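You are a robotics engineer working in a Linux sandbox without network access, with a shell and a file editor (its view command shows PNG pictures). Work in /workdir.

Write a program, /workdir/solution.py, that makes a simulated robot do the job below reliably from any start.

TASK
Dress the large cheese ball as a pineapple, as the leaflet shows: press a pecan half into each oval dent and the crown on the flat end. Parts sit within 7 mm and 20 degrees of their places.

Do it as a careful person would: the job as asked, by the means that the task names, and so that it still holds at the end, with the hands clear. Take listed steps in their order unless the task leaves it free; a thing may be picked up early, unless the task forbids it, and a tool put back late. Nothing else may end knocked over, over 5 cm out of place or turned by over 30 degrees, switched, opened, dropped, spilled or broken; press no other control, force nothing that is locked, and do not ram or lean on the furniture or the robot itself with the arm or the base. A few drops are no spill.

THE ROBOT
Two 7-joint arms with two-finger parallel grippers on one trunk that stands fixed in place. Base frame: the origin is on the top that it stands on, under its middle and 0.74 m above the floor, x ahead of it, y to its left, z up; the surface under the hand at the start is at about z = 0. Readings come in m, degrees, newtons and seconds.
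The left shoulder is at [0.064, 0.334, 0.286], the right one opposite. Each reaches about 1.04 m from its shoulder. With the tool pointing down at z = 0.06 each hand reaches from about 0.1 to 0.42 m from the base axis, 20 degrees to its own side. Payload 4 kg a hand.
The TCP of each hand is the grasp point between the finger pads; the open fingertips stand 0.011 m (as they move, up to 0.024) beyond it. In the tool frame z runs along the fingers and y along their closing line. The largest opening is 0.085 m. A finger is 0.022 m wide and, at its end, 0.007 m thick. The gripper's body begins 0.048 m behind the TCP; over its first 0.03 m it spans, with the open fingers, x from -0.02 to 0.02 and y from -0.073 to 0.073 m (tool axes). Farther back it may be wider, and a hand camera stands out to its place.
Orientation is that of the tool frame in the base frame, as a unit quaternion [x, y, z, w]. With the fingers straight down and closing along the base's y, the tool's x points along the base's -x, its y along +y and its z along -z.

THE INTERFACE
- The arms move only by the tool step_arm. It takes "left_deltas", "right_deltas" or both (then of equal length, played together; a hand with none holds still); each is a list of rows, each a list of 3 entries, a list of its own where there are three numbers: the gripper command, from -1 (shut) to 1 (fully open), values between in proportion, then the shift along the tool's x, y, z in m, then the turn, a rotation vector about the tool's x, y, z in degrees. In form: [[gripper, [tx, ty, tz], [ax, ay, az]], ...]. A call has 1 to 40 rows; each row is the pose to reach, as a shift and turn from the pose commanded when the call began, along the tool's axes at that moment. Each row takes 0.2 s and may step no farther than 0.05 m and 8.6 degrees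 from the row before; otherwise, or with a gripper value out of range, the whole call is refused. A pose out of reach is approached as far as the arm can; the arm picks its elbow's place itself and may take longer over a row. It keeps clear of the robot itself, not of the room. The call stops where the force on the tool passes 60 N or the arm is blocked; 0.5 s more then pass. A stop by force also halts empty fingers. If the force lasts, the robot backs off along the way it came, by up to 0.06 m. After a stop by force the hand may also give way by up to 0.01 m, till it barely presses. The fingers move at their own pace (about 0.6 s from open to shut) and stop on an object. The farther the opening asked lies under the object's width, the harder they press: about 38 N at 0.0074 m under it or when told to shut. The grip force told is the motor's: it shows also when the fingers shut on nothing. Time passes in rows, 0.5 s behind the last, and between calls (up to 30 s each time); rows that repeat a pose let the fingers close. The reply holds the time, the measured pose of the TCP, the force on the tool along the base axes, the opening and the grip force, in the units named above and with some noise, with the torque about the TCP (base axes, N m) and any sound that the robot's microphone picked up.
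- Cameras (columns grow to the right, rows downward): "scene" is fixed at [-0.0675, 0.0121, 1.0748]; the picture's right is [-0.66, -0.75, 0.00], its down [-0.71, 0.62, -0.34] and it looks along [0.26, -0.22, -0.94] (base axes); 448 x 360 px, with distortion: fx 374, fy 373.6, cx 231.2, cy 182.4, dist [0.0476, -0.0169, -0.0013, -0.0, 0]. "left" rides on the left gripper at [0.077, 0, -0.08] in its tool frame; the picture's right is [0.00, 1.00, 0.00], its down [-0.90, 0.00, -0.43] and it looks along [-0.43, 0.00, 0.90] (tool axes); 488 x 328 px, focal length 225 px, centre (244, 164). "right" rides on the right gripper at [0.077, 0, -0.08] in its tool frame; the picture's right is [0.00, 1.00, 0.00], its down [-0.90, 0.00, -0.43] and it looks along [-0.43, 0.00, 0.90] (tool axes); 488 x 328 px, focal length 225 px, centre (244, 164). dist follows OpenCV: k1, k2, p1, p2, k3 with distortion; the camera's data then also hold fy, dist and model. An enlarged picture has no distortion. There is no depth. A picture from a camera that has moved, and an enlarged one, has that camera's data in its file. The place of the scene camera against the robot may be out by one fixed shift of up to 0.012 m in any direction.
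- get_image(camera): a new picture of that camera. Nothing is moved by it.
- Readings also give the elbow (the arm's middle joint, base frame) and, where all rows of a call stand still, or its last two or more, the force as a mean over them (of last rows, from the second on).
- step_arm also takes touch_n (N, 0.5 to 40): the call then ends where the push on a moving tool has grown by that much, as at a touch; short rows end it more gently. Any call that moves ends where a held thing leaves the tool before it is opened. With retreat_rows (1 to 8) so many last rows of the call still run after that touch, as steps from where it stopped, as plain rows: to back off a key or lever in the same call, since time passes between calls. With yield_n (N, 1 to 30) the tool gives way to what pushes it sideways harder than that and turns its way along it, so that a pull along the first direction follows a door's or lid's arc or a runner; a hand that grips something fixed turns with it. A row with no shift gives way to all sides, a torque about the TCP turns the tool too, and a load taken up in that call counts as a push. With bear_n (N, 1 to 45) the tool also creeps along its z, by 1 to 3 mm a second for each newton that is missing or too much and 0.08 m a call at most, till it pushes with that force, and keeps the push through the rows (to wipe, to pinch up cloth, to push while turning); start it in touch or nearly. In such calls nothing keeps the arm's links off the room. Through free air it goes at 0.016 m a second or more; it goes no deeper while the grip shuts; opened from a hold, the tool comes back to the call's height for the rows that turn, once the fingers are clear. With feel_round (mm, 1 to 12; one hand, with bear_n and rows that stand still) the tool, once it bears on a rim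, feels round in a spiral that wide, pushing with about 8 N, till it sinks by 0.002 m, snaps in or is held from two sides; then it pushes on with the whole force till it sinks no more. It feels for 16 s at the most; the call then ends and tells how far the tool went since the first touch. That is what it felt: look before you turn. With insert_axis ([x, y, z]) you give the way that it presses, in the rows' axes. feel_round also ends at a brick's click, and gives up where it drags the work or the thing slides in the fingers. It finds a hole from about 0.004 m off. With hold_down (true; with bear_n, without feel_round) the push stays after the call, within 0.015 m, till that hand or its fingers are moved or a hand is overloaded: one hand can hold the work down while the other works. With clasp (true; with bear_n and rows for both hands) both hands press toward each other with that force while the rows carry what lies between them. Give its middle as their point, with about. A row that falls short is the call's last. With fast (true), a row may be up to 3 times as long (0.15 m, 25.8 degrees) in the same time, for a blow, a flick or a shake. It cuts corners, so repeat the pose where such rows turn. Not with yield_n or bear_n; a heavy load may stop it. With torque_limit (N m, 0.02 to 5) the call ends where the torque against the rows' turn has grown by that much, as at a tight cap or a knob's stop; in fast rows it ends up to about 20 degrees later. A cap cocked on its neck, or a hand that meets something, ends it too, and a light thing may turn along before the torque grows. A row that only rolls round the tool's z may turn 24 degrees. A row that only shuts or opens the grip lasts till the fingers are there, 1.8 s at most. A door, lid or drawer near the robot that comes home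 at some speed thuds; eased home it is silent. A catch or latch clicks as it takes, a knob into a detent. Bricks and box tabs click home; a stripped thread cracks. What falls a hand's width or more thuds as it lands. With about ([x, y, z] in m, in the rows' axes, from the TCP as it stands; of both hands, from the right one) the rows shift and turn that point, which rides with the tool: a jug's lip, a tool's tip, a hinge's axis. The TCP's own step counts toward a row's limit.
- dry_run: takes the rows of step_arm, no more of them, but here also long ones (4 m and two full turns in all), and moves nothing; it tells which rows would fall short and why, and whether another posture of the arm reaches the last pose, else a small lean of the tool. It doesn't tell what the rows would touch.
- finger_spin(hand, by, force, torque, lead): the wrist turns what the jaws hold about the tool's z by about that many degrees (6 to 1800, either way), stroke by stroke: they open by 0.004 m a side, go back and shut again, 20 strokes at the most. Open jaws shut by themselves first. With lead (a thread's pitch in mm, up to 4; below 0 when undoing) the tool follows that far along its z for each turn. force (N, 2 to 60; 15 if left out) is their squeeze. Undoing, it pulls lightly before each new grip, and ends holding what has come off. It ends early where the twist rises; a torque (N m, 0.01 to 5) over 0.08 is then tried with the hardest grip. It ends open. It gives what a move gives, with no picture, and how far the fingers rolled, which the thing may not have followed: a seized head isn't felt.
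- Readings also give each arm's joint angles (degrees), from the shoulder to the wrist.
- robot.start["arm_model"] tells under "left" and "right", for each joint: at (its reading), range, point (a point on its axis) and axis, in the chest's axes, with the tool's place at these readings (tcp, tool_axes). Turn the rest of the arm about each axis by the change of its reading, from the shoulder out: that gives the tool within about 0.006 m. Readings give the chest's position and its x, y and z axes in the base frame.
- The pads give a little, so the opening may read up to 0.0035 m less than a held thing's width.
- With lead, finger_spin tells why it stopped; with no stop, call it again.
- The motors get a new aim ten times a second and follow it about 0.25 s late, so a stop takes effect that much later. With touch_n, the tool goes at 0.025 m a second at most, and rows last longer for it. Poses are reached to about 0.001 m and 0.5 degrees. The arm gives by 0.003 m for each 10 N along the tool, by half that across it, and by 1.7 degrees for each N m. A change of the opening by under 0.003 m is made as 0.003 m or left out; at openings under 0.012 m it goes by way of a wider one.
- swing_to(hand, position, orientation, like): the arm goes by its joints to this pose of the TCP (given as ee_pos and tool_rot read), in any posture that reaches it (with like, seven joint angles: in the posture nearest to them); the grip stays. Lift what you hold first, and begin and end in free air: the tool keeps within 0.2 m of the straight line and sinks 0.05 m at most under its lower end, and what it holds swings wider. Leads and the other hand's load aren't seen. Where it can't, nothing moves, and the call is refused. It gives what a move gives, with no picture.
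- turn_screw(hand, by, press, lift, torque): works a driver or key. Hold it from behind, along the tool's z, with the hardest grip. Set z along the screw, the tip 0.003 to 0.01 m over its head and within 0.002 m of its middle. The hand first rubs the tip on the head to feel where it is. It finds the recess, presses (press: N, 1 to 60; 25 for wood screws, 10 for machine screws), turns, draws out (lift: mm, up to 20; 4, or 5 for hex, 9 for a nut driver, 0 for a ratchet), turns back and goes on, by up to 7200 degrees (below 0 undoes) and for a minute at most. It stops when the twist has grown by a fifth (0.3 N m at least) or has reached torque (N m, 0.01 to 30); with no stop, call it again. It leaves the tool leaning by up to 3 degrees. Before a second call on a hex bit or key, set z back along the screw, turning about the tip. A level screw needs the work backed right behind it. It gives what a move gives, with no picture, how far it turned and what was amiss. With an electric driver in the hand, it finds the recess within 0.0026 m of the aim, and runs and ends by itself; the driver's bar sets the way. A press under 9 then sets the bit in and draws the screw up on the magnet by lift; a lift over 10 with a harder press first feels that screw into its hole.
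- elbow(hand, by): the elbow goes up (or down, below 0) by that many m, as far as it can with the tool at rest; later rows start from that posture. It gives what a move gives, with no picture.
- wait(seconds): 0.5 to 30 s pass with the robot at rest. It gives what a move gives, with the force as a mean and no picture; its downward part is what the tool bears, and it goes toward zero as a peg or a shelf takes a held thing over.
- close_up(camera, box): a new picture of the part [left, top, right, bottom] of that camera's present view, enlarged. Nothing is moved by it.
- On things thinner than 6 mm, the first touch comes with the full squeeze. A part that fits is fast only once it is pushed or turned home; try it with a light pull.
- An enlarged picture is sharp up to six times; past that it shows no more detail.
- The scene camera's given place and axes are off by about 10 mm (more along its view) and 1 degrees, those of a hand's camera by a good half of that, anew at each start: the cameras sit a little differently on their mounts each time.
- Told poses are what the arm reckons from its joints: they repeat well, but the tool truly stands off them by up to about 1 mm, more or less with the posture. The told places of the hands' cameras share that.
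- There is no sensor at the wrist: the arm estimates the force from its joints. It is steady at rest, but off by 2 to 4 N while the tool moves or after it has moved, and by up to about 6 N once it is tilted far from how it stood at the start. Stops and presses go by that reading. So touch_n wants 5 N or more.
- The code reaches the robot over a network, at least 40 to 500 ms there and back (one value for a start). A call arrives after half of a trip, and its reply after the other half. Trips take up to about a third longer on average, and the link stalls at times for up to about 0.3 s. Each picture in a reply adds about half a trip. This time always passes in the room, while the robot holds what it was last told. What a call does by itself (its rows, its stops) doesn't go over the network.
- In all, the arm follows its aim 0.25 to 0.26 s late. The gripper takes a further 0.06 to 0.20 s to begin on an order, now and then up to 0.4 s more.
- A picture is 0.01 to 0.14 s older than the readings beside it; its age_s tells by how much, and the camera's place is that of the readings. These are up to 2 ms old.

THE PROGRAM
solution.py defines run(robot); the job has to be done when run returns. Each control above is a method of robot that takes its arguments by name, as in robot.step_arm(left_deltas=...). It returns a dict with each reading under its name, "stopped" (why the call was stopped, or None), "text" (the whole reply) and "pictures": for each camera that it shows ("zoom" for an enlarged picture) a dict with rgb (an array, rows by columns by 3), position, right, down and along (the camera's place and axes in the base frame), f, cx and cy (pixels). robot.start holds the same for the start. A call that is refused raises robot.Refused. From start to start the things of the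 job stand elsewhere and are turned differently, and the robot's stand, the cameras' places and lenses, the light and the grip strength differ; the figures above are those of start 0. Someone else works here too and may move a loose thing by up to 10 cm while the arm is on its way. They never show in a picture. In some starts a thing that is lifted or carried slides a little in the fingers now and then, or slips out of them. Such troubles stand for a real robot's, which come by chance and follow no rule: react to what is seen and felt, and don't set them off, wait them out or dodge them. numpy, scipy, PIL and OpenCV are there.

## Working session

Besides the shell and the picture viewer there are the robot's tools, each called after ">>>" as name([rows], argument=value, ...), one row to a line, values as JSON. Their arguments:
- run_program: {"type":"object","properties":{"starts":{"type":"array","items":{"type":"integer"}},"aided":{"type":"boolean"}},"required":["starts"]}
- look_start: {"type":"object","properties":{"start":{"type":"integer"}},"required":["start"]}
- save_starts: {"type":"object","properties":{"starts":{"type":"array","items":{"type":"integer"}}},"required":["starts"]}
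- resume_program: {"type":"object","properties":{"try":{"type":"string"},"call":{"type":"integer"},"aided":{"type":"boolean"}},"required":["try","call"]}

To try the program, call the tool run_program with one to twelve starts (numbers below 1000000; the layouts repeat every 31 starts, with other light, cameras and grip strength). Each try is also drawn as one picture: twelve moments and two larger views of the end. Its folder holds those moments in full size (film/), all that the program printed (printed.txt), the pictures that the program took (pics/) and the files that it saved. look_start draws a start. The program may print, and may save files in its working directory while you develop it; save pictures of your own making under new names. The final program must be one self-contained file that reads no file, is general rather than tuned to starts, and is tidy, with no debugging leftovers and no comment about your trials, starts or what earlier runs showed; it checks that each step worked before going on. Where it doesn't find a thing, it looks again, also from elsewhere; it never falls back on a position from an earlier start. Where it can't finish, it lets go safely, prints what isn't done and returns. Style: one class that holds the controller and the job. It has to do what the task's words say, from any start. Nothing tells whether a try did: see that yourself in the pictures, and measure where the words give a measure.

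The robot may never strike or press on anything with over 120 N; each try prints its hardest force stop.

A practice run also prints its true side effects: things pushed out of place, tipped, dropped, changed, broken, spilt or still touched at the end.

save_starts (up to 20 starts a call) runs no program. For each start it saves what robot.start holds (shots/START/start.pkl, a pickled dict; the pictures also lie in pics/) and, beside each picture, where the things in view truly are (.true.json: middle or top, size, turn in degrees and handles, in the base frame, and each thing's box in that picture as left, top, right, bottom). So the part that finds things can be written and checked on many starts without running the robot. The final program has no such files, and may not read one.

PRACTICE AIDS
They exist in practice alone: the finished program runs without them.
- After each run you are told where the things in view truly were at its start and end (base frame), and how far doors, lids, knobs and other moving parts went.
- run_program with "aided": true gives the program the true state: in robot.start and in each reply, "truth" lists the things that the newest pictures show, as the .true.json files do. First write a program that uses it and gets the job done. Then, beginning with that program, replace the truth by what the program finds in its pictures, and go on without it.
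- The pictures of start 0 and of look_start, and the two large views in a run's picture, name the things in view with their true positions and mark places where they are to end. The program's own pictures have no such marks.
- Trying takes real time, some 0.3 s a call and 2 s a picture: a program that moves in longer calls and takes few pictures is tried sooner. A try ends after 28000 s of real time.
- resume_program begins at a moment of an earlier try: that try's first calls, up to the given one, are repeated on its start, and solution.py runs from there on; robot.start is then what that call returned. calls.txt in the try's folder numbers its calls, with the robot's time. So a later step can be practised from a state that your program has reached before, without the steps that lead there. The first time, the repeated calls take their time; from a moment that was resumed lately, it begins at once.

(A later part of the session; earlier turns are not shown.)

>>> run_program(starts=[129,119,124,125,127,128,131,133,134,135], aided=true)

```text
start 129: the program ran to its end; ended at 957 s after 628 calls; force stops 0; side effects: none; picture: runs/074_start129/film.png
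truly, at the start (base frame, m): large cheese ball middle [0.191, 0.047, 0.029], turned -88.0 degrees; pecan half middle [0.397, 0.115, 0.005], turned 16.0 degrees; pecan half middle [0.275, -0.314, 0.013], turned 171.0 degrees; pecan half middle [0.317, 0.323, 0.013], turned -179.0 degrees; pecan half middle [0.315, -0.233, 0.009], turned 11.0 degrees; pecan half middle [0.27, 0.48, 0.013], turned 152.0 degrees; pecan half middle [0.374, -0.342, 0.005], turned 9.0 degrees; pecan half middle [0.398, 0.067, 0.005], turned -23.0 degrees; pecan half middle [0.357, -0.045, 0.005], turned -118.0 degrees; pecan half middle [0.233, 0.443, 0.013], turned 178.0 degrees; pecan half middle [0.395, -0.11, 0.005], turned 6.0 degrees; pecan half middle [0.348, 0.18, 0.005], turned -99.0 degrees; pecan half middle [0.174, -0.291, 0.013], turned 14.0 degrees; pecan half middle [0.315, 0.438, 0.013], turned 1.0 degrees; pecan half middle [0.382, -0.226, 0.005], turned 88.0 degrees; pineapple crown middle [0.265, -0.459, 0.05], turned 65.0 degrees
truly, at the end (base frame, m): large cheese ball middle [0.194, 0.047, 0.029], turned -88.0 degrees; pecan half middle [0.019, 0.162, 0.005], turned -45.0 degrees; pecan half middle [0.275, -0.314, 0.013], turned 171.0 degrees; pecan half middle [0.217, 0.139, 0.051], turned -83.0 degrees; pecan half middle [0.22, 0.053, 0.056], turned 89.0 degrees; pecan half middle [0.246, 0.075, 0.045], turned -90.0 degrees; pecan half middle [0.374, -0.342, 0.005], turned 9.0 degrees; pecan half middle [0.218, 0.096, 0.058], turned -88.0 degrees; pecan half middle [0.357, -0.045, 0.005], turned -118.0 degrees; pecan half middle [0.233, 0.443, 0.013], turned 178.0 degrees; pecan half middle [0.416, -0.18, 0.005], turned 12.0 degrees; pecan half middle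 [0.348, 0.18, 0.005], turned -99.0 degrees; pecan half middle [0.174, -0.291, 0.013], turned 14.0 degrees; pecan half middle [0.244, 0.119, 0.043], turned 97.0 degrees; pecan half middle [0.382, -0.226, 0.005], turned 88.0 degrees; pineapple crown middle [0.265, -0.459, 0.05], turned 65.0 degrees

start 119: the program ran to its end; ended at 1041 s after 568 calls; force stops 0; side effects: none; picture: runs/074_start119/film.png
truly, at the start (base frame, m): large cheese ball middle [0.272, -0.049, 0.029], turned 15.0 degrees; pecan half middle [0.429, 0.201, 0.005], turned -79.0 degrees; pecan half middle [0.319, -0.409, 0.013], turned 9.0 degrees; pecan half middle [0.491, 0.134, 0.005], turned -170.0 degrees; pecan half middle [0.417, -0.319, 0.005], turned -128.0 degrees; pecan half middle [0.272, 0.152, 0.013], turned 162.0 degrees; pecan half middle [0.36, -0.453, 0.013], turned -143.0 degrees; pecan half middle [0.384, 0.209, 0.013], turned 77.0 degrees; pecan half middle [0.551, -0.328, 0.005], turned -126.0 degrees; pecan half middle [0.179, 0.318, 0.005], turned -51.0 degrees; pecan half middle [0.47, -0.373, 0.005], turned -158.0 degrees; pecan half middle [0.512, -0.131, 0.005], turned 149.0 degrees; pecan half middle [0.391, -0.233, 0.005], turned 161.0 degrees; pecan half middle [0.345, 0.251, 0.013], turned -126.0 degrees; pecan half middle [0.47, -0.48, 0.005], turned 70.0 degrees; pineapple crown middle [0.615, -0.425, 0.05], turned -8.0 degrees
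truly, at the end (base frame, m): large cheese ball middle [0.272, -0.05, 0.029], turned 15.0 degrees; pecan half middle [0.218, -0.119, 0.042], turned 9.0 degrees; pecan half middle [0.319, -0.409, 0.013], turned 9.0 degrees; pecan half middle [0.192, -0.1, 0.051], turned 10.0 degrees; pecan half middle [0.417, -0.319, 0.005], turned -128.0 degrees; pecan half middle [0.238, -0.103, 0.053], turned -152.0 degrees; pecan half middle [0.276, -0.078, 0.055], turned -163.0 degrees; pecan half middle [0.22, -0.319, 0.005], turned 180.0 degrees; pecan half middle [0.222, -0.239, 0.005], turned -17.0 degrees; pecan half middle [0.46, 0.2, 0.005], turned 90.0 degrees; pecan half middle [0.47, -0.373, 0.005], turned -158.0 degrees; pecan half middle [0.512, -0.131, 0.005], turned 149.0 degrees; pecan half middle [0.391, -0.233, 0.005], turned 161.0 degrees; pecan half middle [0.261, -0.107, 0.045], turned 16.0 degrees; pecan half middle [0.3, -0.28, 0.005], turned -45.0 degrees; pineapple crown middle [0.615, -0.425, 0.05], turned -8.0 degrees

start 124: the program ran to its end; ended at 1023 s after 633 calls; force stops 0; side effects: none; picture: runs/074_start124/film.png
truly, at the start (base frame, m): large cheese ball middle [0.361, -0.223, 0.029], turned -92.0 degrees; pecan half middle [0.399, -0.002, 0.005], turned -148.0 degrees; pecan half middle [0.337, -0.458, 0.013], turned 23.0 degrees; pecan half middle [0.371, 0.065, 0.009], turned -85.0 degrees; pecan half middle [0.166, -0.213, 0.005], turned -157.0 degrees; pecan half middle [0.448, 0.013, 0.005], turned 107.0 degrees; pecan half middle [0.503, -0.594, 0.005], turned -155.0 degrees; pecan half middle [0.415, 0.065, 0.005], turned 32.0 degrees; pecan half middle [0.504, -0.276, 0.005], turned -28.0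 degrees; pecan half middle [0.359, 0.248, 0.005], turned 56.0 degrees; pecan half middle [0.127, -0.407, 0.005], turned -128.0 degrees; pecan half middle [0.5, -0.023, 0.005], turned 40.0 degrees; pecan half middle [0.188, -0.536, 0.005], turned -35.0 degrees; pecan half middle [0.188, -0.01, 0.005], turned 31.0 degrees; pecan half middle [0.37, -0.524, 0.013], turned -26.0 degrees; pineapple crown middle [0.498, -0.497, 0.05], turned 180.0 degrees
truly, at the end (base frame, m): large cheese ball middle [0.362, -0.223, 0.029], turned -92.0 degrees; pecan half middle [0.399, -0.002, 0.005], turned -148.0 degrees; pecan half middle [0.337, -0.458, 0.013], turned 23.0 degrees; pecan half middle [0.389, -0.216, 0.056], turned 86.0 degrees; pecan half middle [0.166, -0.213, 0.005], turned -157.0 degrees; pecan half middle [0.448, 0.013, 0.005], turned 107.0 degrees; pecan half middle [0.417, -0.155, 0.042], turned -86.0 degrees; pecan half middle [0.39, -0.174, 0.057], turned 89.0 degrees; pecan half middle [0.504, -0.276, 0.005], turned -28.0 degrees; pecan half middle [0.415, -0.197, 0.045], turned -93.0 degrees; pecan half middle [0.127, -0.407, 0.005], turned -128.0 degrees; pecan half middle [0.5, -0.023, 0.005], turned 40.0 degrees; pecan half middle [0.219, -0.039, 0.005], turned 45.0 degrees; pecan half middle [0.391, -0.128, 0.05], turned 93.0 degrees; pineapple crown middle [0.499, -0.497, 0.05], turned 179.0 degrees; leaflet middle [0.636, -0.21, 0.133], turned -90.0 degrees

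start 125: the program ran to its end; ended at 784 s after 524 calls; force stops 0; side effects: none; picture: runs/074_start125/film.png
truly, at the start (base frame, m): large cheese ball middle [0.375, -0.21, 0.029], turned -90.0 degrees; pecan half middle [0.158, -0.129, 0.005], turned 64.0 degrees; pecan half middle [0.193, -0.576, 0.005], turned 174.0 degrees; pecan half middle [0.495, 0.14, 0.005], turned 52.0 degrees; pecan half middle [0.572, -0.474, 0.005], turned -88.0 degrees; pecan half middle [0.213, -0.121, 0.005], turned -14.0 degrees; pecan half middle [0.309, -0.706, 0.005], turned -74.0 degrees; pecan half middle [0.261, 0.075, 0.013], turned 71.0 degrees; pecan half middle [0.188, -0.253, 0.005], turned -95.0 degrees; pecan half middle [0.322, 0.073, 0.013], turned 143.0 degrees; pecan half middle [0.499, -0.104, 0.005], turned 82.0 degrees; pecan half middle [0.468, -0.607, 0.005], turned -30.0 degrees; pecan half middle [0.428, 0.24, 0.005], turned -180.0 degrees; pecan half middle [0.356, -0.555, 0.013], turned -49.0 degrees; pineapple crown middle [0.473, -0.508, 0.05], turned -117.0 degrees; leaflet middle [0.624, -0.215, 0.133], turned -91.0 degrees
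truly, at the end (base frame, m): large cheese ball middle [0.376, -0.21, 0.029], turned -90.0 degrees; pecan half middle [0.158, -0.129, 0.005], turned 64.0 degrees; pecan half middle [0.428, -0.142, 0.042], turned 96.0 degrees; pecan half middle [0.403, -0.205, 0.056], turned 87.0 degrees; pecan half middle [0.46, 0.08, 0.005], turned -135.0 degrees; pecan half middle [0.213, -0.121, 0.005], turned -14.0 degrees; pecan half middle [0.428, -0.184, 0.045], turned 88.0 degrees; pecan half middle [0.22, -0.042, 0.005], turned -6.0 degrees; pecan half middle [0.188, -0.253, 0.005], turned -95.0 degrees; pecan half middle [0.418, -0.159, 0.053], turned 99.0 degrees; pecan half middle [0.178, -0.369, 0.005], turned 1.0 degrees; pecan half middle [0.499, -0.104, 0.005], turned 82.0 degrees; pecan half middle [0.468, -0.607, 0.005], turned -30.0 degrees; pecan half middle [0.428, 0.24, 0.005], turned -180.0 degrees; pecan half middle [0.403, -0.12, 0.051], turned -85.0 degrees; pineapple crown middle [0.473, -0.508, 0.05], turned -117.0 degrees

start 127: the program ran to its end; ended at 737 s after 441 calls; force stops 0; side effects: none; picture: runs/074_start127/film.png
truly, at the start (base frame, m): large cheese ball middle [0.275, -0.21, 0.029], turned -90.0 degrees; pecan half middle [0.127, -0.085, 0.005], turned -48.0 degrees; pecan half middle [0.297, -0.562, 0.013], turned 124.0 degrees; pecan half middle [0.144, 0.249, 0.009], turned 103.0 degrees; pecan half middle [0.227, -0.501, 0.013], turned 154.0 degrees; pecan half middle [0.187, 0.232, 0.013], turned -48.0 degrees; pecan half middle [-0.001, -0.396, 0.005], turned -12.0 degrees; pecan half middle [0.419, 0.07, 0.005], turned -153.0 degrees; pecan half middle [0.119, -0.27, 0.005], turned -87.0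 degrees; pecan half middle [0.161, 0.043, 0.009], turned 0.0 degrees; pecan half middle [0.315, 0.008, 0.005], turned -7.0 degrees; pecan half middle [0.405, -0.422, 0.005], turned 156.0 degrees; pecan half middle [0.47, 0.063, 0.005], turned 96.0 degrees; pecan half middle [0.41, -0.233, 0.005], turned 31.0 degrees; pineapple crown middle [0.498, -0.555, 0.05], turned -20.0 degrees; leaflet middle [0.544, -0.21, 0.133], turned -91.0 degrees
truly, at the end (base frame, m): large cheese ball middle [0.276, -0.21, 0.029], turned -90.0 degrees; pecan half middle [0.127, -0.085, 0.005], turned -48.0 degrees; pecan half middle [0.303, -0.119, 0.051], turned 94.0 degrees; pecan half middle [0.356, -0.159, 0.014], turned 87.0 degrees; pecan half middle [0.227, -0.501, 0.013], turned 154.0 degrees; pecan half middle [0.358, -0.19, 0.017], turned -79.0 degrees; pecan half middle [-0.001, -0.396, 0.005], turned -12.0 degrees; pecan half middle [0.419, 0.07, 0.005], turned -153.0 degrees; pecan half middle [0.119, -0.27, 0.005], turned -87.0 degrees; pecan half middle [0.161, 0.043, 0.009], turned 0.0 degrees; pecan half middle [0.342, 0.122, 0.009], turned 139.0 degrees; pecan half middle [0.315, 0.008, 0.005], turned -7.0 degrees; pecan half middle [0.405, -0.422, 0.005], turned 156.0 degrees; pecan half middle [0.302, -0.204, 0.056], turned 88.0 degrees; pecan half middle [0.41, -0.233, 0.005], turned 31.0 degrees; pineapple crown middle [0.498, -0.555, 0.05], turned -20.0 degrees

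start 128: the program ran to its end; ended at 1075 s after 631 calls; force stops 0; side effects: none; picture: runs/074_start128/film.png
truly, at the start (base frame, m): large cheese ball middle [0.342, -0.123, 0.029], turned -47.0 degrees; pecan half middle [0.225, 0.085, 0.005], turned 131.0 degrees; pecan half middle [0.096, 0.058, 0.013], turned -114.0 degrees; pecan half middle [0.504, -0.332, 0.013], turned 100.0 degrees; pecan half middle [0.195, 0.04, 0.005], turned -127.0 degrees; pecan half middle [0.565, -0.264, 0.013], turned -6.0 degrees; pecan half middle [0.165, 0.153, 0.013], turned -135.0 degrees; pecan half middle [0.45, -0.437, 0.005], turned -66.0 degrees; pecan half middle [0.006, 0.192, 0.01], turned -88.0 degrees; pecan half middle [0.589, -0.538, 0.005], turned -128.0 degrees; pecan half middle [0.054, 0.212, 0.013], turned 128.0 degrees; pecan half middle [0.309, -0.297, 0.005], turned -33.0 degrees; pecan half middle [0.407, 0.032, 0.005], turned -28.0 degrees; pecan half middle [0.565, -0.119, 0.005], turned -38.0 degrees; pineapple crown middle [0.682, -0.275, 0.05], turned -26.0 degrees; leaflet middle [0.531, 0.096, 0.133], turned -44.0 degrees
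truly, at the end (base frame, m): large cheese ball middle [0.34, -0.124, 0.029], turned -47.0 degrees; pecan half middle [0.283, -0.141, 0.045], turned 135.0 degrees; pecan half middle [0.713, -0.087, 0.005], turned 35.0 degrees; pecan half middle [0.096, 0.058, 0.013], turned -114.0 degrees; pecan half middle [0.504, -0.332, 0.013], turned 100.0 degrees; pecan half middle [0.254, -0.11, 0.042], turned 128.0 degrees; pecan half middle [0.565, -0.264, 0.013], turned -6.0 degrees; pecan half middle [0.318, -0.139, 0.056], turned 135.0 degrees; pecan half middle [0.45, -0.437, 0.005], turned -66.0 degrees; pecan half middle [0.258, -0.077, 0.051], turned 129.0 degrees; pecan half middle [0.589, -0.538, 0.005], turned -128.0 degrees; pecan half middle [0.289, -0.107, 0.058], turned -48.0 degrees; pecan half middle [0.309, -0.297, 0.005], turned -33.0 degrees; pecan half middle [0.22, -0.241, 0.005], turned -90.0 degrees; pecan half middle [0.565, -0.119, 0.005], turned -38.0 degrees; pecan board middle [0.082, 0.127, 0.004], turned -44.0 degrees

start 131: the program ran to its end; ended at 850 s after 487 calls; force stops 0; side effects: none; picture: runs/074_start131/film.png
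truly, at the start (base frame, m): large cheese ball middle [0.349, -0.163, 0.029], turned -92.0 degrees; pecan half middle [0.276, 0.054, 0.005], turned -166.0 degrees; pecan half middle [0.305, -0.439, 0.013], turned 132.0 degrees; pecan half middle [0.216, 0.265, 0.011], turned 68.0 degrees; pecan half middle [0.375, 0.169, 0.005], turned -169.0 degrees; pecan half middle [0.202, -0.298, 0.005], turned -137.0 degrees; pecan half middle [0.122, -0.088, 0.005], turned 76.0 degrees; pecan half middle [0.436, 0.052, 0.005], turned 96.0 degrees; pecan half middle [0.342, -0.532, 0.013], turned -66.0 degrees; pecan half middle [0.229, 0.18, 0.013], turned 70.0 degrees; pecan half middle [0.271, 0.253, 0.013], turned 171.0 degrees; pecan half middle [0.426, -0.458, 0.005], turned 149.0 degrees; pineapple crown middle [0.446, -0.564, 0.05], turned -98.0 degrees; leaflet middle [0.586, -0.045, 0.133], turned -92.0 degrees; pecan board middle [0.29, -0.48, 0.004], turned -90.0 degrees
truly, at the end (base frame, m): large cheese ball middle [0.348, -0.163, 0.029], turned -92.0 degrees; pecan half middle [0.276, 0.054, 0.005], turned -166.0 degrees; pecan half middle [0.305, -0.439, 0.013], turned 132.0 degrees; pecan half middle [0.177, -0.162, 0.005], turned 50.0 degrees; pecan half middle [0.115, -0.519, 0.005], turned 35.0 degrees; pecan half middle [0.297, -0.135, 0.046], turned 90.0 degrees; pecan half middle [0.322, -0.157, 0.056], turned -90.0 degrees; pecan half middle [0.324, -0.072, 0.051], turned 84.0 degrees; pecan half middle [0.5, -0.36, 0.005], turned -135.0 degrees; pecan half middle [0.181, -0.079, 0.005], turned 89.0 degrees; pecan half middle [0.342, -0.532, 0.013], turned -66.0 degrees; pecan half middle [0.298, -0.091, 0.042], turned -98.0 degrees; pecan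 half middle [0.381, 0.119, 0.005], turned 135.0 degrees; pecan half middle [0.308, -0.115, 0.053], turned -76.0 degrees; pecan half middle [0.426, -0.458, 0.005], turned 149.0 degrees; pineapple crown middle [0.446, -0.564, 0.05], turned -98.0 degrees

start 133: the program ran to its end; ended at 870 s after 537 calls; force stops 0; side effects: none; picture: runs/074_start133/film.png
truly, at the start (base frame, m): large cheese ball middle [0.275, -0.21, 0.029], turned -90.0 degrees; pecan half middle [0.113, -0.148, 0.005], turned 123.0 degrees; pecan half middle [0.058, -0.533, 0.005], turned -80.0 degrees; pecan half middle [0.119, -0.202, 0.005], turned 125.0 degrees; pecan half middle [0.258, -0.618, 0.011], turned -137.0 degrees; pecan half middle [0.344, 0.048, 0.005], turned 76.0 degrees; pecan half middle [0.132, -0.577, 0.005], turned 143.0 degrees; pecan half middle [0.079, 0.191, 0.005], turned -92.0 degrees; pecan half middle [-0.02, -0.307, 0.005], turned -64.0 degrees; pecan half middle [0.051, -0.152, 0.005], turned 89.0 degrees; pecan half middle [0.289, -0.681, 0.005], turned 25.0 degrees; pecan half middle [0.249, 0.06, 0.013], turned -146.0 degrees; pecan half middle [0.047, -0.205, 0.005], turned 161.0 degrees; pecan half middle [0.462, 0.037, 0.005], turned 8.0 degrees; pecan half middle [0.184, -0.452, 0.013], turned 79.0 degrees; pineapple crown middle [0.391, -0.575, 0.05], turned 20.0 degrees
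truly, at the end (base frame, m): large cheese ball middle [0.276, -0.21, 0.029], turned -90.0 degrees; pecan half middle [0.113, -0.148, 0.005], turned 123.0 degrees; pecan half middle [0.058, -0.533, 0.005], turned -80.0 degrees; pecan half middle [0.119, -0.202, 0.005], turned 125.0 degrees; pecan half middle [0.303, -0.118, 0.051], turned -85.0 degrees; pecan half middle [0.361, -0.161, 0.016], turned 23.0 degrees; pecan half middle [0.132, -0.577, 0.005], turned 143.0 degrees; pecan half middle [0.365, -0.185, 0.016], turned 74.0 degrees; pecan half middle [-0.02, -0.307, 0.005], turned -64.0 degrees; pecan half middle [0.051, -0.152, 0.005], turned 89.0 degrees; pecan half middle [0.328, -0.14, 0.042], turned 96.0 degrees; pecan half middle [0.349, -0.179, 0.021], turned 99.0 degrees; pecan half middle [0.047, -0.205, 0.005], turned 161.0 degrees; pecan half middle [0.303, -0.204, 0.056], turned -92.0 degrees; pecan half middle [0.184, -0.452, 0.013], turned 79.0 degrees; pineapple crown middle [0.391, -0.575, 0.05], turned 20.0 degrees

start 134: the program ran to its end; ended at 973 s after 528 calls; force stops 0; side effects: none; picture: runs/074_start134/film.png
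truly, at the start (base frame, m): large cheese ball middle [0.361, -0.084, 0.029], turned -46.0 degrees; pecan half middle [0.708, -0.132, 0.005], turned 125.0 degrees; pecan half middle [0.284, -0.23, 0.005], turned -95.0 degrees; pecan half middle [0.321, -0.49, 0.005], turned 110.0 degrees; pecan half middle [0.277, 0.179, 0.005], turned -38.0 degrees; pecan half middle [0.37, -0.469, 0.005], turned 127.0 degrees; pecan half middle [0.13, -0.156, 0.005], turned 63.0 degrees; pecan half middle [0.612, -0.461, 0.009], turned 50.0 degrees; pecan half middle [0.082, -0.04, 0.005], turned 146.0 degrees; pecan half middle [0.731, -0.286, 0.005], turned -161.0 degrees; pecan half middle [0.05, 0.181, 0.013], turned 160.0 degrees; pecan half middle [0.594, -0.308, 0.013], turned -15.0 degrees; pecan half middle [0.15, 0.032, 0.013], turned -5.0 degrees; pecan half middle [0.236, -0.37, 0.005], turned -71.0 degrees; pineapple crown middle [0.617, -0.234, 0.05], turned -167.0 degrees; leaflet middle [0.524, 0.064, 0.133], turned -46.0 degrees
truly, at the end (base frame, m): large cheese ball middle [0.361, -0.083, 0.029], turned -46.0 degrees; pecan half middle [0.38, -0.028, 0.046], turned 132.0 degrees; pecan half middle [0.708, -0.132, 0.005], turned 125.0 degrees; pecan half middle [0.284, -0.23, 0.005], turned -95.0 degrees; pecan half middle [0.35, 0.003, 0.042], turned -40.0 degrees; pecan half middle [0.34, -0.401, 0.005], turned -45.0 degrees; pecan half middle [0.347, -0.03, 0.058], turned -46.0 degrees; pecan half middle [0.13, -0.156, 0.005], turned 63.0 degrees; pecan half middle [0.345, -0.319, 0.005], turned -40.0 degrees; pecan half middle [0.082, -0.04, 0.005], turned 146.0 degrees; pecan half middle [0.731, -0.286, 0.005], turned -161.0 degrees; pecan half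 middle [0.317, 0.0, 0.051], turned 139.0 degrees; pecan half middle [0.594, -0.308, 0.013], turned -15.0 degrees; pecan half middle [0.15, 0.032, 0.013], turned -5.0 degrees; pecan half middle [0.236, -0.37, 0.005], turned -71.0 degrees; pineapple crown middle [0.617, -0.234, 0.05], turned -167.0 degrees

start 135: the program ran to its end; ended at 827 s after 605 calls; force stops 0; side effects: none; picture: runs/074_start135/film.png
truly, at the start (base frame, m): large cheese ball middle [0.383, -0.127, 0.029], turned -90.0 degrees; pecan half middle [0.218, -0.129, 0.005], turned -164.0 degrees; pecan half middle [0.208, -0.21, 0.005], turned 5.0 degrees; pecan half middle [0.196, 0.012, 0.005], turned 155.0 degrees; pecan half middle [0.279, -0.506, 0.009], turned 179.0 degrees; pecan half middle [0.33, 0.183, 0.013], turned 165.0 degrees; pecan half middle [0.508, -0.397, 0.005], turned 84.0 degrees; pecan half middle [0.253, -0.562, 0.005], turned 102.0 degrees; pecan half middle [0.142, -0.028, 0.005], turned -149.0 degrees; pecan half middle [0.173, -0.457, 0.005], turned -59.0 degrees; pecan half middle [0.342, 0.231, 0.013], turned -134.0 degrees; pecan half middle [0.512, -0.34, 0.005], turned -101.0 degrees; pecan half middle [0.482, 0.172, 0.005], turned -146.0 degrees; pecan half middle [0.337, -0.463, 0.013], turned 4.0 degrees; pineapple crown middle [0.591, -0.397, 0.05], turned 101.0 degrees; leaflet middle [0.61, -0.087, 0.133], turned -92.0 degrees
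truly, at the end (base frame, m): large cheese ball middle [0.381, -0.127, 0.029], turned -90.0 degrees; pecan half middle [0.218, -0.129, 0.005], turned -164.0 degrees; pecan half middle [0.355, -0.121, 0.056], turned -88.0 degrees; pecan half middle [0.356, -0.078, 0.058], turned 88.0 degrees; pecan half middle [0.279, -0.506, 0.009], turned 179.0 degrees; pecan half middle [0.221, -0.198, 0.005], turned 134.0 degrees; pecan half middle [0.508, -0.397, 0.005], turned 84.0 degrees; pecan half middle [0.329, -0.099, 0.045], turned 91.0 degrees; pecan half middle [0.253, -0.562, 0.005], turned 102.0 degrees; pecan half middle [0.142, -0.028, 0.005], turned -149.0 degrees; pecan half middle [0.173, -0.457, 0.005], turned -59.0 degrees; pecan half middle [0.329, -0.056, 0.042], turned 84.0 degrees; pecan half middle [0.512, -0.34, 0.005], turned -101.0 degrees; pecan half middle [0.356, -0.033, 0.05], turned 85.0 degrees; pecan half middle [0.337, -0.463, 0.013], turned 4.0 degrees; pineapple crown middle [0.591, -0.397, 0.05], turned 101.0 degrees
```

```bash
cd /workdir && for s in 129 119 124 125 127 128 131 133 134 135; do echo "##### $s"; sed -n '/DROPPED/,$p' runs/074_start$s/log.txt | grep -E 'DROPPED|SLID|TRIAL|Setback|END|Trace|Error|DRAG|SHIFT' | cut -c1-130; done
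```

```text
##### 129
[405 c256 p65] DROPPED 6 [-3. 14.  1.] yaw 10 tilt 18
[495 c317 p78] TRIAL 6 True tries 2 t 90
Setback: the fingers closed on nothing.
[574 c364 p91] DROPPED 4 [ 1. 17.  1.] yaw -11 tilt 30
[668 c426 p105] TRIAL 4 True tries 2 t 94
Setback: no setup grip.
[716 c462 p121] DROPPED 4 [ 0. 18.  1.] yaw -10 tilt 35
[825 c532 p138] TRIAL 4 True tries 3 t 110
[856 c553 p145] DROPPED 4 [ 1. 18.  1.] yaw -11 tilt 31
[944 c613 p159] TRIAL 4 True tries 2 t 88
[956 c628 p169] END {4, 6, 8, 10, 12}
##### 119
[444 c240 p61] DROPPED 7 [ -2. -14.   0.] yaw -11 tilt 18
[555 c302 p74] TRIAL 7 True tries 2 t 111
[594 c323 p80] DROPPED 5 [  0. -19.   3.] yaw -0 tilt 17
Setback: it is not under the hand.
[817 c436 p112] TRIAL 5 True tries 4 t 223
[843 c455 p118] DROPPED 5 [  1. -16.   1.] yaw 14 tilt 35
Setback: it is not under the hand.
Setback: something lies in the dent.
Setback: it is not under the hand.
Setback: something lies in the dent.
[1013 c549 p161] TRIAL 5 False tries 5 t 169
[1039 c568 p169] END {7, 9, 11, 13}
##### 124
[419 c269 p72] DROPPED 6 [-4. 14. -0.] yaw 9 tilt 18
[555 c354 p91] TRIAL 6 True tries 3 t 136
[621 c390 p104] DROPPED 4 [ 0. 16.  1.] yaw -7 tilt 35
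[643 c398 p108] SLIDE 4 [ 1.3 17.   1.9]
[671 c414 p108] SLID 4 [ 0. 16.  1.] yaw -7 tilt 35
Setback: the pecan is not home in its dent.
[776 c484 p127] TRIAL 4 True tries 3 t 156
[804 c505 p134] DROPPED 4 [ 0. 16.  1.] yaw -9 tilt 21
[824 c513 p138] SLIDE 4 [ 0.3 15.8  0.2]
[847 c527 p139] SLID 4 [ 0. 15.  0.] yaw -9 tilt 16
Setback: the pecan is not home in its dent.
[1012 c621 p166] TRIAL 4 True tries 5 t 208
[1022 c633 p174] END {6, 8, 10, 12}
##### 125
[323 c218 p61] DROPPED 6 [-21.  28.  -5.] yaw 0 tilt 35
Setback: it is not where it was seen.
[436 c297 p82] TRIAL 6 True tries 3 t 112
[479 c326 p91] DROPPED 4 [-2. 15.  0.] yaw 3 tilt 16
[495 c332 p94] SLIDE 4 [-2.2 16.   0.1]
[516 c346 p95] SLID 4 [-2. 15.  0.] yaw 3 tilt 16
Setback: the pecan is not home in its dent.
[543 c362 p104] SLIDE 4 [-2.3 16.1  0. ]
[564 c376 p105] SLID 4 [-1. 15.  0.] yaw -0 tilt 16
Setback: the pecan is not home in its dent.
[592 c392 p114] SLIDE 4 [-1.6 15.8  0. ]
[613 c406 p115] SLID 4 [-2. 16.  1.] yaw 4 tilt 31
Setback: the pecan is not home in its dent.
Setback: something lies in the dent.
[694 c458 p136] SLIDE 4 [-2.5 16.5  0.2]
[715 c472 p137] SLID 4 [-3. 16.  1.] yaw 8 tilt 28
Setback: the pecan is not home in its dent.
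Setback: something lies in the dent.
[760 c505 p154] TRIAL 4 False tries 6 t 282
[783 c524 p162] END {8, 10, 12, 6}
##### 127
[384 c219 p53] DROPPED 6 [-21.  28.  -4.] yaw 0 tilt 35
[484 c283 p66] TRIAL 6 True tries 2 t 100
[514 c302 p72] DROPPED 4 [42.  0. -4.] yaw -3 tilt 18
Setback: its shape is not seen clearly.
[556 c330 p86] DRAG
Setback: its shape is not seen clearly.
[659 c389 p104] DRAG
Setback: it is not where it was seen.
[697 c411 p111] TRIAL 4 False tries 6 t 183
Setback: a pecan has left its place.
Setback: a pecan has left its place.
[735 c441 p131] END {8, 6}
##### 128
[474 c268 p64] DROPPED 7 [ -3. -14.   0.] yaw -8 tilt 23
[612 c344 p78] TRIAL 7 True tries 2 t 138
[671 c378 p87] DROPPED 5 [ -2. -16.   1.] yaw -3 tilt 18
Setback: it is not under the hand.
Setback: nowhere to park the right arm.
[844 c474 p113] TRIAL 5 True tries 3 t 173
[866 c493 p119] DROPPED 5 [  0. -17.   1.] yaw 6 tilt 29
Setback: it is not under the hand.
Setback: something lies in the dent.
[1058 c617 p157] TRIAL 5 True tries 5 t 191
[1074 c631 p165] END {7, 9, 11, 13}
##### 131
[383 c223 p62] DROPPED 7 [ -3. -14.   1.] yaw -9 tilt 18
[493 c293 p78] TRIAL 7 True tries 3 t 110
[532 c314 p84] DROPPED 5 [  1. -17.   1.] yaw 17 tilt 24
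Setback: it is not under the hand.
Setback: it is not under the hand.
Setback: something lies in the dent.
[685 c393 p122] SLIDE 5 [  1.2 -17.2   0.1]
[707 c406 p123] SLID 5 [  1. -17.   1.] yaw 17 tilt 17
Setback: the pecan is not home in its dent.
Setback: something lies in the dent.
Setback: it is not under the hand.
[825 c472 p152] TRIAL 5 False tries 6 t 293
[849 c487 p160] END {9, 11, 13, 7}
##### 133
[464 c268 p68] DROPPED 6 [-3. 13. -0.] yaw 12 tilt 18
[555 c330 p81] TRIAL 6 True tries 2 t 91
[630 c371 p96] DROPPED 4 [-22.  29.  -5.] yaw 5 tilt 39
Setback: its shape is not seen clearly.
[712 c430 p114] TRIAL 4 True tries 2 t 83
[739 c449 p120] DROPPED 4 [-22.  29.  -5.] yaw 5 tilt 39
Setback: its shape is not seen clearly.
Setback: its shape is not seen clearly.
Setback: it is not where it was seen.
Setback: its shape is not seen clearly.
[832 c514 p156] TRIAL 4 False tries 6 t 93
Setback: a pecan has left its place.
[869 c537 p170] END {6, 8, 12}
##### 134
[490 c235 p55] DROPPED 6 [-22.  28.  -4.] yaw 0 tilt 35
Setback: its shape is not seen clearly.
Setback: its shape is not seen clearly.
Setback: it is not where it was seen.
[567 c285 p83] TRIAL 6 False tries 6 t 76
[640 c326 p93] DROPPED 4 [ 0. 16.  1.] yaw -11 tilt 16
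[655 c332 p96] SLIDE 4 [-0.5 15.6  0.1]
[680 c346 p97] SLID 4 [ 1. 17.  1.] yaw -12 tilt 31
Setback: the pecan is not home in its dent.
Setback: something lies in the dent.
[866 c458 p134] TRIAL 4 True tries 6 t 226
Setback: no setup grip.
Setback: no setup grip.
Setback: no setup grip.
Setback: no setup grip.
[971 c528 p176] END {8, 10, 12}
##### 135
[370 c260 p74] DROPPED 7 [ -3. -14.  -0.] yaw -8 tilt 18
[455 c321 p87] TRIAL 7 True tries 2 t 86
[485 c345 p96] DROPPED 5 [  1. -16.   1.] yaw 9 tilt 16
[576 c408 p110] TRIAL 5 True tries 2 t 92
[601 c429 p117] DROPPED 5 [  1. -16.   1.] yaw 14 tilt 16
Setback: it is not under the hand.
[698 c501 p139] TRIAL 5 True tries 4 t 97
[723 c522 p146] DROPPED 5 [ -2. -18.   1.] yaw 2 tilt 34
[813 c589 p163] TRIAL 5 True tries 3 t 90
[826 c605 p173] END {5, 7, 9, 11, 13}
```

```bash
cd /workdir; for s in 129 124 131 135; do echo "##### $s"; sed -n '/DROPPED [45]/,$p' runs/074_start$s/log.txt | grep -E 'DROPPED|SLID|TRIAL|Setback|END|take|   ->|put_down' | cut -c1-150 | head -32; done
```

```text
##### 129
[574 c364 p91] DROPPED 4 [ 1. 17.  1.] yaw -11 tilt 30
[582 c371 p95]    -> [0.2346 0.0954 0.0536] yaw 83 tilt 20 flat False mis 0.27 [1, 1, 1] true ([0.234, 0.095, 0.053], 82.0, 30)
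[582 c371 p95] take left cost 3.9 gap 0.0030 w 0.0303 tilt 44 clear 0.057 
[597 c378 p96] put_down
[615 c390 p99]    -> [ 0.0595 -0.1602  0.0045] yaw -89 tilt 0 flat True mis 0.20 [1, 1] true ([0.059, -0.16, 0.005], 90.0, 0)
[615 c390 p99] take left cost 0.0 gap 0.0060 w 0.0181 tilt 0 clear 0.012 
[668 c426 p105] TRIAL 4 True tries 2 t 94
[679 c434 p109]    -> [0.2175 0.0953 0.0574] yaw -87 tilt 17 flat True mis 0.35 [1, 1, 1] true ([0.217, 0.096, 0.058], 92.0, 16)
Setback: no setup grip.
[696 c448 p118]    -> [0.2174 0.0954 0.0573] yaw 94 tilt 17 flat True mis 0.36 [1, 1] true ([0.217, 0.096, 0.058], 92.0, 16)
[696 c448 p118] take left cost 0.8 gap 0.0035 w 0.0181 tilt 17 clear 0.058 
[716 c462 p121] DROPPED 4 [ 0. 18.  1.] yaw -10 tilt 35
[726 c469 p125]    -> [0.2355 0.0955 0.0536] yaw 84 tilt 35 flat False mis 0.37 [1, 1, 1] true ([0.235, 0.096, 0.053], 83.0, 35)
[726 c469 p125] take left cost 3.4 gap 0.0060 w 0.0182 tilt 56 clear 0.046 
[741 c476 p126] put_down
[762 c490 p129]    -> [0.2328 0.4437 0.0126] yaw -2 tilt 0 flat True mis 0.33 [1, 1] true ([0.233, 0.443, 0.013], 178.0, 0)
[773 c496 p132]    -> [0.3986 0.0668 0.0046] yaw -24 tilt 0 flat True mis 0.27 [1, 1] true ([0.398, 0.067, 0.005], -23.0, 0)
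[773 c496 p132] take left cost 0.0 gap 0.0060 w 0.0181 tilt 0 clear 0.048 
[825 c532 p138] TRIAL 4 True tries 3 t 110
[835 c539 p142]    -> [0.2175 0.0946 0.0575] yaw 93 tilt 17 flat True mis 0.32 [1, 1, 1] true ([0.218, 0.095, 0.058], -87.0, 16)
[835 c539 p142] take left cost 1.2 gap 0.0020 w 0.0181 tilt 17 clear 0.057 
[856 c553 p145] DROPPED 4 [ 1. 18.  1.] yaw -11 tilt 31
[867 c560 p149]    -> [0.2354 0.095  0.0528] yaw 83 tilt 33 flat False mis 0.41 [1, 1, 1] true ([0.235, 0.095, 0.053], -98.0, 31)
[867 c560 p149] take left cost 4.0 gap 0.0030 w 0.0304 tilt 27 clear 0.059 
[881 c567 p150] put_down
[897 c578 p153]    -> [0.4993 0.3198 0.0047] yaw 89 tilt 0 flat True mis 0.27 [1, 1] true ([0.499, 0.319, 0.005], -91.0, 0)
[897 c578 p153] take left cost 0.0 gap 0.0060 w 0.0181 tilt 0 clear 0.030 
[944 c613 p159] TRIAL 4 True tries 2 t 88
[956 c628 p169] END {4, 6, 8, 10, 12}
##### 124
[621 c390 p104] DROPPED 4 [ 0. 16.  1.] yaw -7 tilt 35
[630 c397 p108]    -> [ 0.4063 -0.1771  0.054 ] yaw 81 tilt 40 flat False mis 0.32 [1, 1, 1] true ([0.405, -0.176, 0.053], -98.0, 35)
[643 c398 p108] SLIDE 4 [ 1.3 17.   1.9]
[671 c414 p108] SLID 4 [ 0. 16.  1.] yaw -7 tilt 35
Setback: the pecan is not home in its dent.
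[688 c428 p117]    -> [ 0.4043 -0.1764  0.0526] yaw -97 tilt 17 flat True mis 0.38 [1, 1] true ([0.404, -0.175, 0.053], -98.0, 16)
[688 c428 p117] take right cost 4.1 gap 0.0030 w 0.0303 tilt 26 clear 0.058 
[705 c435 p118] put_down
[721 c446 p121]    -> [0.461  0.1206 0.0046] yaw -45 tilt 0 flat True mis 0.42 [1, 1] true ([0.46, 0.122, 0.005], -45.0, 0)
[721 c446 p121] take right cost 0.0 gap 0.0060 w 0.0181 tilt 0 clear 0.060 
[776 c484 p127] TRIAL 4 True tries 3 t 156
[785 c491 p131]    -> [ 0.3897 -0.1748  0.0573] yaw 90 tilt 17 flat True mis 0.44 [1, 1, 1] true ([0.39, -0.175, 0.057], -91.0, 16)
[785 c491 p131] take right cost 0.8 gap 0.0035 w 0.0181 tilt 17 clear 0.058 
[804 c505 p134] DROPPED 4 [ 0. 16.  1.] yaw -9 tilt 21
[813 c512 p138]    -> [ 0.4046 -0.1762  0.0527] yaw 81 tilt 17 flat True mis 0.55 [1, 1, 1] true ([0.405, -0.176, 0.053], -100.0, 21)
[824 c513 p138] SLIDE 4 [ 0.3 15.8  0.2]
[847 c527 p139] SLID 4 [ 0. 15.  0.] yaw -9 tilt 16
Setback: the pecan is not home in its dent.
[864 c541 p148]    -> [ 0.4038 -0.1765  0.0528] yaw 80 tilt 17 flat True mis 0.40 [1, 1] true ([0.404, -0.176, 0.053], -100.0, 16)
[864 c541 p148] take right cost 4.8 gap 0.0030 w 0.0303 tilt 19 clear 0.058 
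[879 c548 p149] put_down
[922 c567 p153]    -> [ 0.1875 -0.5357  0.0048] yaw 145 tilt 0 flat True mis 0.68 [1, 1, 1] true ([0.188, -0.536, 0.005], -35.0, 0)
[931 c572 p156]    -> [ 0.127  -0.4072  0.0045] yaw 51 tilt 0 flat True mis 0.36 [1, 1] true ([0.127, -0.407, 0.005], -128.0, 0)
[957 c583 p160]    -> [ 0.1412 -0.0799  0.0048] yaw 89 tilt 0 flat True mis 0.52 [1, 1, 1] true ([0.14, -0.08, 0.005], 89.0, 0)
[957 c583 p160] take right cost 0.0 gap 0.0060 w 0.0181 tilt 0 clear 0.016 
[1012 c621 p166] TRIAL 4 True tries 5 t 208
[1022 c633 p174] END {6, 8, 10, 12}
##### 131
[532 c314 p84] DROPPED 5 [  1. -17.   1.] yaw 17 tilt 24
[545 c322 p88]    -> [ 0.3075 -0.1145  0.0524] yaw 103 tilt 17 flat True mis 0.53 [1, 1, 1] true ([0.307, -0.115, 0.053], -76.0, 24)
[545 c322 p88] take right cost 4.0 gap 0.0060 w 0.0182 tilt 59 clear 0.024 
Setback: it is not under the hand.
[587 c344 p100]    -> [ 0.3069 -0.1148  0.0537] yaw -77 tilt 32 flat False mis 0.49 [1, 1, 1] true ([0.307, -0.115, 0.053], -76.0, 24)
[587 c344 p100] take right cost 3.7 gap 0.0060 w 0.0182 tilt 59 clear 0.025 
Setback: it is not under the hand.
[617 c362 p111]    -> [ 0.2247 -0.5643  0.0126] yaw -7 tilt 0 flat True mis 0.17 [1, 1] true ([0.224, -0.565, 0.013], -7.0, 0)
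[617 c362 p111] take right cost 0.0 gap 0.0060 w 0.0181 tilt 0 clear 0.068 
Setback: something lies in the dent.
[655 c381 p119] put_down
[674 c392 p122]    -> [ 0.3075 -0.1147  0.0523] yaw 103 tilt 17 flat True mis 0.45 [1, 1] true ([0.307, -0.115, 0.053], -76.0, 24)
[685 c393 p122] SLIDE 5 [  1.2 -17.2   0.1]
[707 c406 p123] SLID 5 [  1. -17.   1.] yaw 17 tilt 17
Setback: the pecan is not home in its dent.
[734 c422 p132]    -> [ 0.2442 -0.6376  0.0044] yaw 16 tilt 0 flat True mis 0.20 [1, 1] true ([0.243, -0.638, 0.005], 17.0, 0)
[734 c422 p132] take right cost 0.0 gap 0.0060 w 0.0181 tilt 0 clear 0.021 
Setback: something lies in the dent.
[774 c444 p140] put_down
[800 c458 p144]    -> [ 0.3082 -0.1144  0.0525] yaw 102 tilt 17 flat True mis 0.54 [1, 1, 1] true ([0.308, -0.115, 0.053], -76.0, 17)
[800 c458 p144] take right cost 4.0 gap 0.0060 w 0.0182 tilt 59 clear 0.023 
Setback: it is not under the hand.
[825 c472 p152] TRIAL 5 False tries 6 t 293
[849 c487 p160] END {9, 11, 13, 7}
##### 135
[485 c345 p96] DROPPED 5 [  1. -16.   1.] yaw 9 tilt 16
[493 c352 p100]    -> [ 0.3404 -0.0794  0.0526] yaw 98 tilt 17 flat True mis 0.48 [1, 1, 1] true ([0.341, -0.079, 0.053], 97.0, 16)
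[493 c352 p100] take left cost 4.8 gap 0.0030 w 0.0303 tilt 20 clear 0.059 
[508 c359 p101] put_down
[523 c370 p104]    -> [ 0.2198 -0.2797  0.0045] yaw -7 tilt 0 flat True mis 0.19 [1, 1] true ([0.22, -0.279, 0.005], 174.0, 0)
[523 c370 p104] take left cost 0.0 gap 0.0060 w 0.0181 tilt 0 clear 0.044 
[576 c408 p110] TRIAL 5 True tries 2 t 92
[583 c415 p114]    -> [ 0.356  -0.0783  0.0575] yaw 90 tilt 17 flat True mis 0.41 [1, 1, 1] true ([0.356, -0.078, 0.058], 89.0, 16)
[583 c415 p114] take left cost 0.8 gap 0.0035 w 0.0181 tilt 17 clear 0.058 
[601 c429 p117] DROPPED 5 [  1. -16.   1.] yaw 14 tilt 16
[610 c436 p121]    -> [ 0.3408 -0.0793  0.0526] yaw 102 tilt 17 flat True mis 0.48 [1, 1, 1] true ([0.341, -0.079, 0.053], 102.0, 16)
[610 c436 p121] take left cost 4.1 gap 0.0030 w 0.0303 tilt 26 clear 0.057 
[624 c443 p122] put_down
[640 c454 p125]    -> [ 0.1412 -0.0282  0.0046] yaw 30 tilt 0 flat True mis 0.21 [1, 1] true ([0.142, -0.028, 0.005], -149.0, 0)
[646 c459 p128]    -> [ 0.219  -0.0391  0.0047] yaw 88 tilt 0 flat True mis 0.28 [1, 1] true ([0.22, -0.039, 0.005], 88.0, 0)
[646 c459 p128] take left cost 0.0 gap 0.0060 w 0.0181 tilt 0 clear 0.050 
Setback: it is not under the hand.
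[657 c468 p133]    -> [0.2772 0.0369 0.0047] yaw -89 tilt 0 flat True mis 0.23 [1, 1] true ([0.278, 0.037, 0.005], 91.0, 0)
[657 c468 p133] take left cost 0.0 gap 0.0060 w 0.0181 tilt 0 clear 0.052 
[698 c501 p139] TRIAL 5 True tries 4 t 97
[705 c508 p143]    -> [ 0.3553 -0.0787  0.0574] yaw 89 tilt 17 flat True mis 0.38 [1, 1, 1] true ([0.356, -0.079, 0.058], 89.0, 16)
[705 c508 p143] take left cost 0.8 gap 0.0035 w 0.0181 tilt 17 clear 0.058 
[723 c522 p146] DROPPED 5 [ -2. -18.   1.] yaw 2 tilt 34
[733 c529 p150]    -> [ 0.3399 -0.0765  0.0535] yaw 89 tilt 18 flat False mis 0.50 [1, 1, 1] true ([0.339, -0.076, 0.053], 90.0, 34)
[733 c529 p150] take left cost 2.9 gap 0.0030 w 0.0306 tilt 20 clear 0.056 
[747 c536 p151] put_down
[760 c547 p154]    -> [ 0.141  -0.0281  0.0047] yaw 30 tilt 0 flat True mis 0.24 [1, 1] true ([0.142, -0.028, 0.005], -149.0, 0)
[766 c552 p157]    -> [ 0.2177 -0.0403  0.0046] yaw 93 tilt 0 flat True mis 0.27 [1, 1] true ([0.218, -0.04, 0.005], 92.0, 0)
[766 c552 p157] take left cost 0.0 gap 0.0060 w 0.0181 tilt 0 clear 0.050 
[813 c589 p163] TRIAL 5 True tries 3 t 90
[826 c605 p173] END {5, 7, 9, 11, 13}
```

```bash
cd /workdir && grep -B4 -A1 'not under the hand' runs/074_start{119,128,131,135}/log.txt | grep -E 'take|   ->' | cut -c1-170; grep -A3 'SLIDE' runs/074_start125/log.txt | grep press | cut -c1-150
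```

```text
runs/074_start119/log.txt-[605 c330 p84]    -> [ 0.2381 -0.1062  0.0541] yaw 13 tilt 21 flat False mis 0.75 [1, 1, 1] true ([0.238, -0.106, 0.055], 14.0, 17)
runs/074_start119/log.txt-[605 c330 p84] take right cost 2.1 gap 0.0060 w 0.0183 tilt 35 clear 0.055 
runs/074_start119/log.txt-[854 c462 p122]    -> [ 0.2388 -0.1037  0.053 ] yaw 25 tilt 26 flat False mis 0.60 [1, 1, 1] true ([0.238, -0.103, 0.053], -152.0, 35)
runs/074_start119/log.txt-[854 c462 p122] take left cost 3.7 gap 0.0030 w 0.0181 tilt 32 clear 0.055 
runs/074_start119/log.txt-[954 c519 p148]    -> [ 0.2387 -0.1038  0.0537] yaw 24 tilt 24 flat False mis 0.60 [1, 1, 1] true ([0.238, -0.103, 0.053], -152.0, 35)
runs/074_start119/log.txt-[954 c519 p148] take left cost 2.9 gap 0.0060 w 0.0182 tilt 32 clear 0.056 
runs/074_start128/log.txt-[680 c385 p91]    -> [ 0.2755 -0.1175  0.0538] yaw -52 tilt 33 flat False mis 0.39 [1, 1, 1] true ([0.276, -0.116, 0.053], -51.0, 18)
runs/074_start128/log.txt-[680 c385 p91] take right cost 3.5 gap 0.0060 w 0.0182 tilt 49 clear 0.045 
runs/074_start128/log.txt-[875 c500 p123]    -> [ 0.2767 -0.1191  0.0533] yaw 137 tilt 38 flat False mis 0.48 [1, 1, 1] true ([0.277, -0.118, 0.053], -42.0, 29)
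runs/074_start128/log.txt-[875 c500 p123] take right cost 4.0 gap 0.0060 w 0.0183 tilt 46 clear 0.040 
runs/074_start131/log.txt-[545 c322 p88]    -> [ 0.3075 -0.1145  0.0524] yaw 103 tilt 17 flat True mis 0.53 [1, 1, 1] true ([0.307, -0.115, 0.053], -76.0, 24)
runs/074_start131/log.txt-[545 c322 p88] take right cost 4.0 gap 0.0060 w 0.0182 tilt 59 clear 0.024 
runs/074_start131/log.txt-[587 c344 p100]    -> [ 0.3069 -0.1148  0.0537] yaw -77 tilt 32 flat False mis 0.49 [1, 1, 1] true ([0.307, -0.115, 0.053], -76.0, 24)
runs/074_start131/log.txt-[587 c344 p100] take right cost 3.7 gap 0.0060 w 0.0182 tilt 59 clear 0.025 
runs/074_start131/log.txt-[800 c458 p144]    -> [ 0.3082 -0.1144  0.0525] yaw 102 tilt 17 flat True mis 0.54 [1, 1, 1] true ([0.308, -0.115, 0.053], -76.0, 17)
runs/074_start131/log.txt-[800 c458 p144] take right cost 4.0 gap 0.0060 w 0.0182 tilt 59 clear 0.023 
runs/074_start135/log.txt-[646 c459 p128]    -> [ 0.219  -0.0391  0.0047] yaw 88 tilt 0 flat True mis 0.28 [1, 1] true ([0.22, -0.039, 0.005], 88.0, 0)
runs/074_start135/log.txt-[646 c459 p128] take left cost 0.0 gap 0.0060 w 0.0181 tilt 0 clear 0.050 
[507 c341 p94]    press right 0.9 lean 0 F0 1.1 3.8:-0.0 3.0:0.4 2.0:0.3 1.1:0.8 1.0:2.8 0.9:2.7 0.9:5.0
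[555 c371 p104]    press right 1.0 lean 0 F0 0.3 4.2:-0.2 2.5:0.6 1.4:0.7 1.4:0.7 1.1:3.2 1.0:3.3 1.0:5.8
[604 c401 p114]    press right 1.2 lean 0 F0 -0.1 3.6:0.0 2.5:-0.2 1.6:0.2 1.2:0.1 1.1:2.7 1.1:3.1 1.2:5.1
[707 c467 p136]    press right 1.0 lean 0 F0 -0.2 3.5:-0.0 2.2:0.1 1.4:-0.0 1.0:1.7 1.0:1.2 1.0:3.0 1.0:4.7
```

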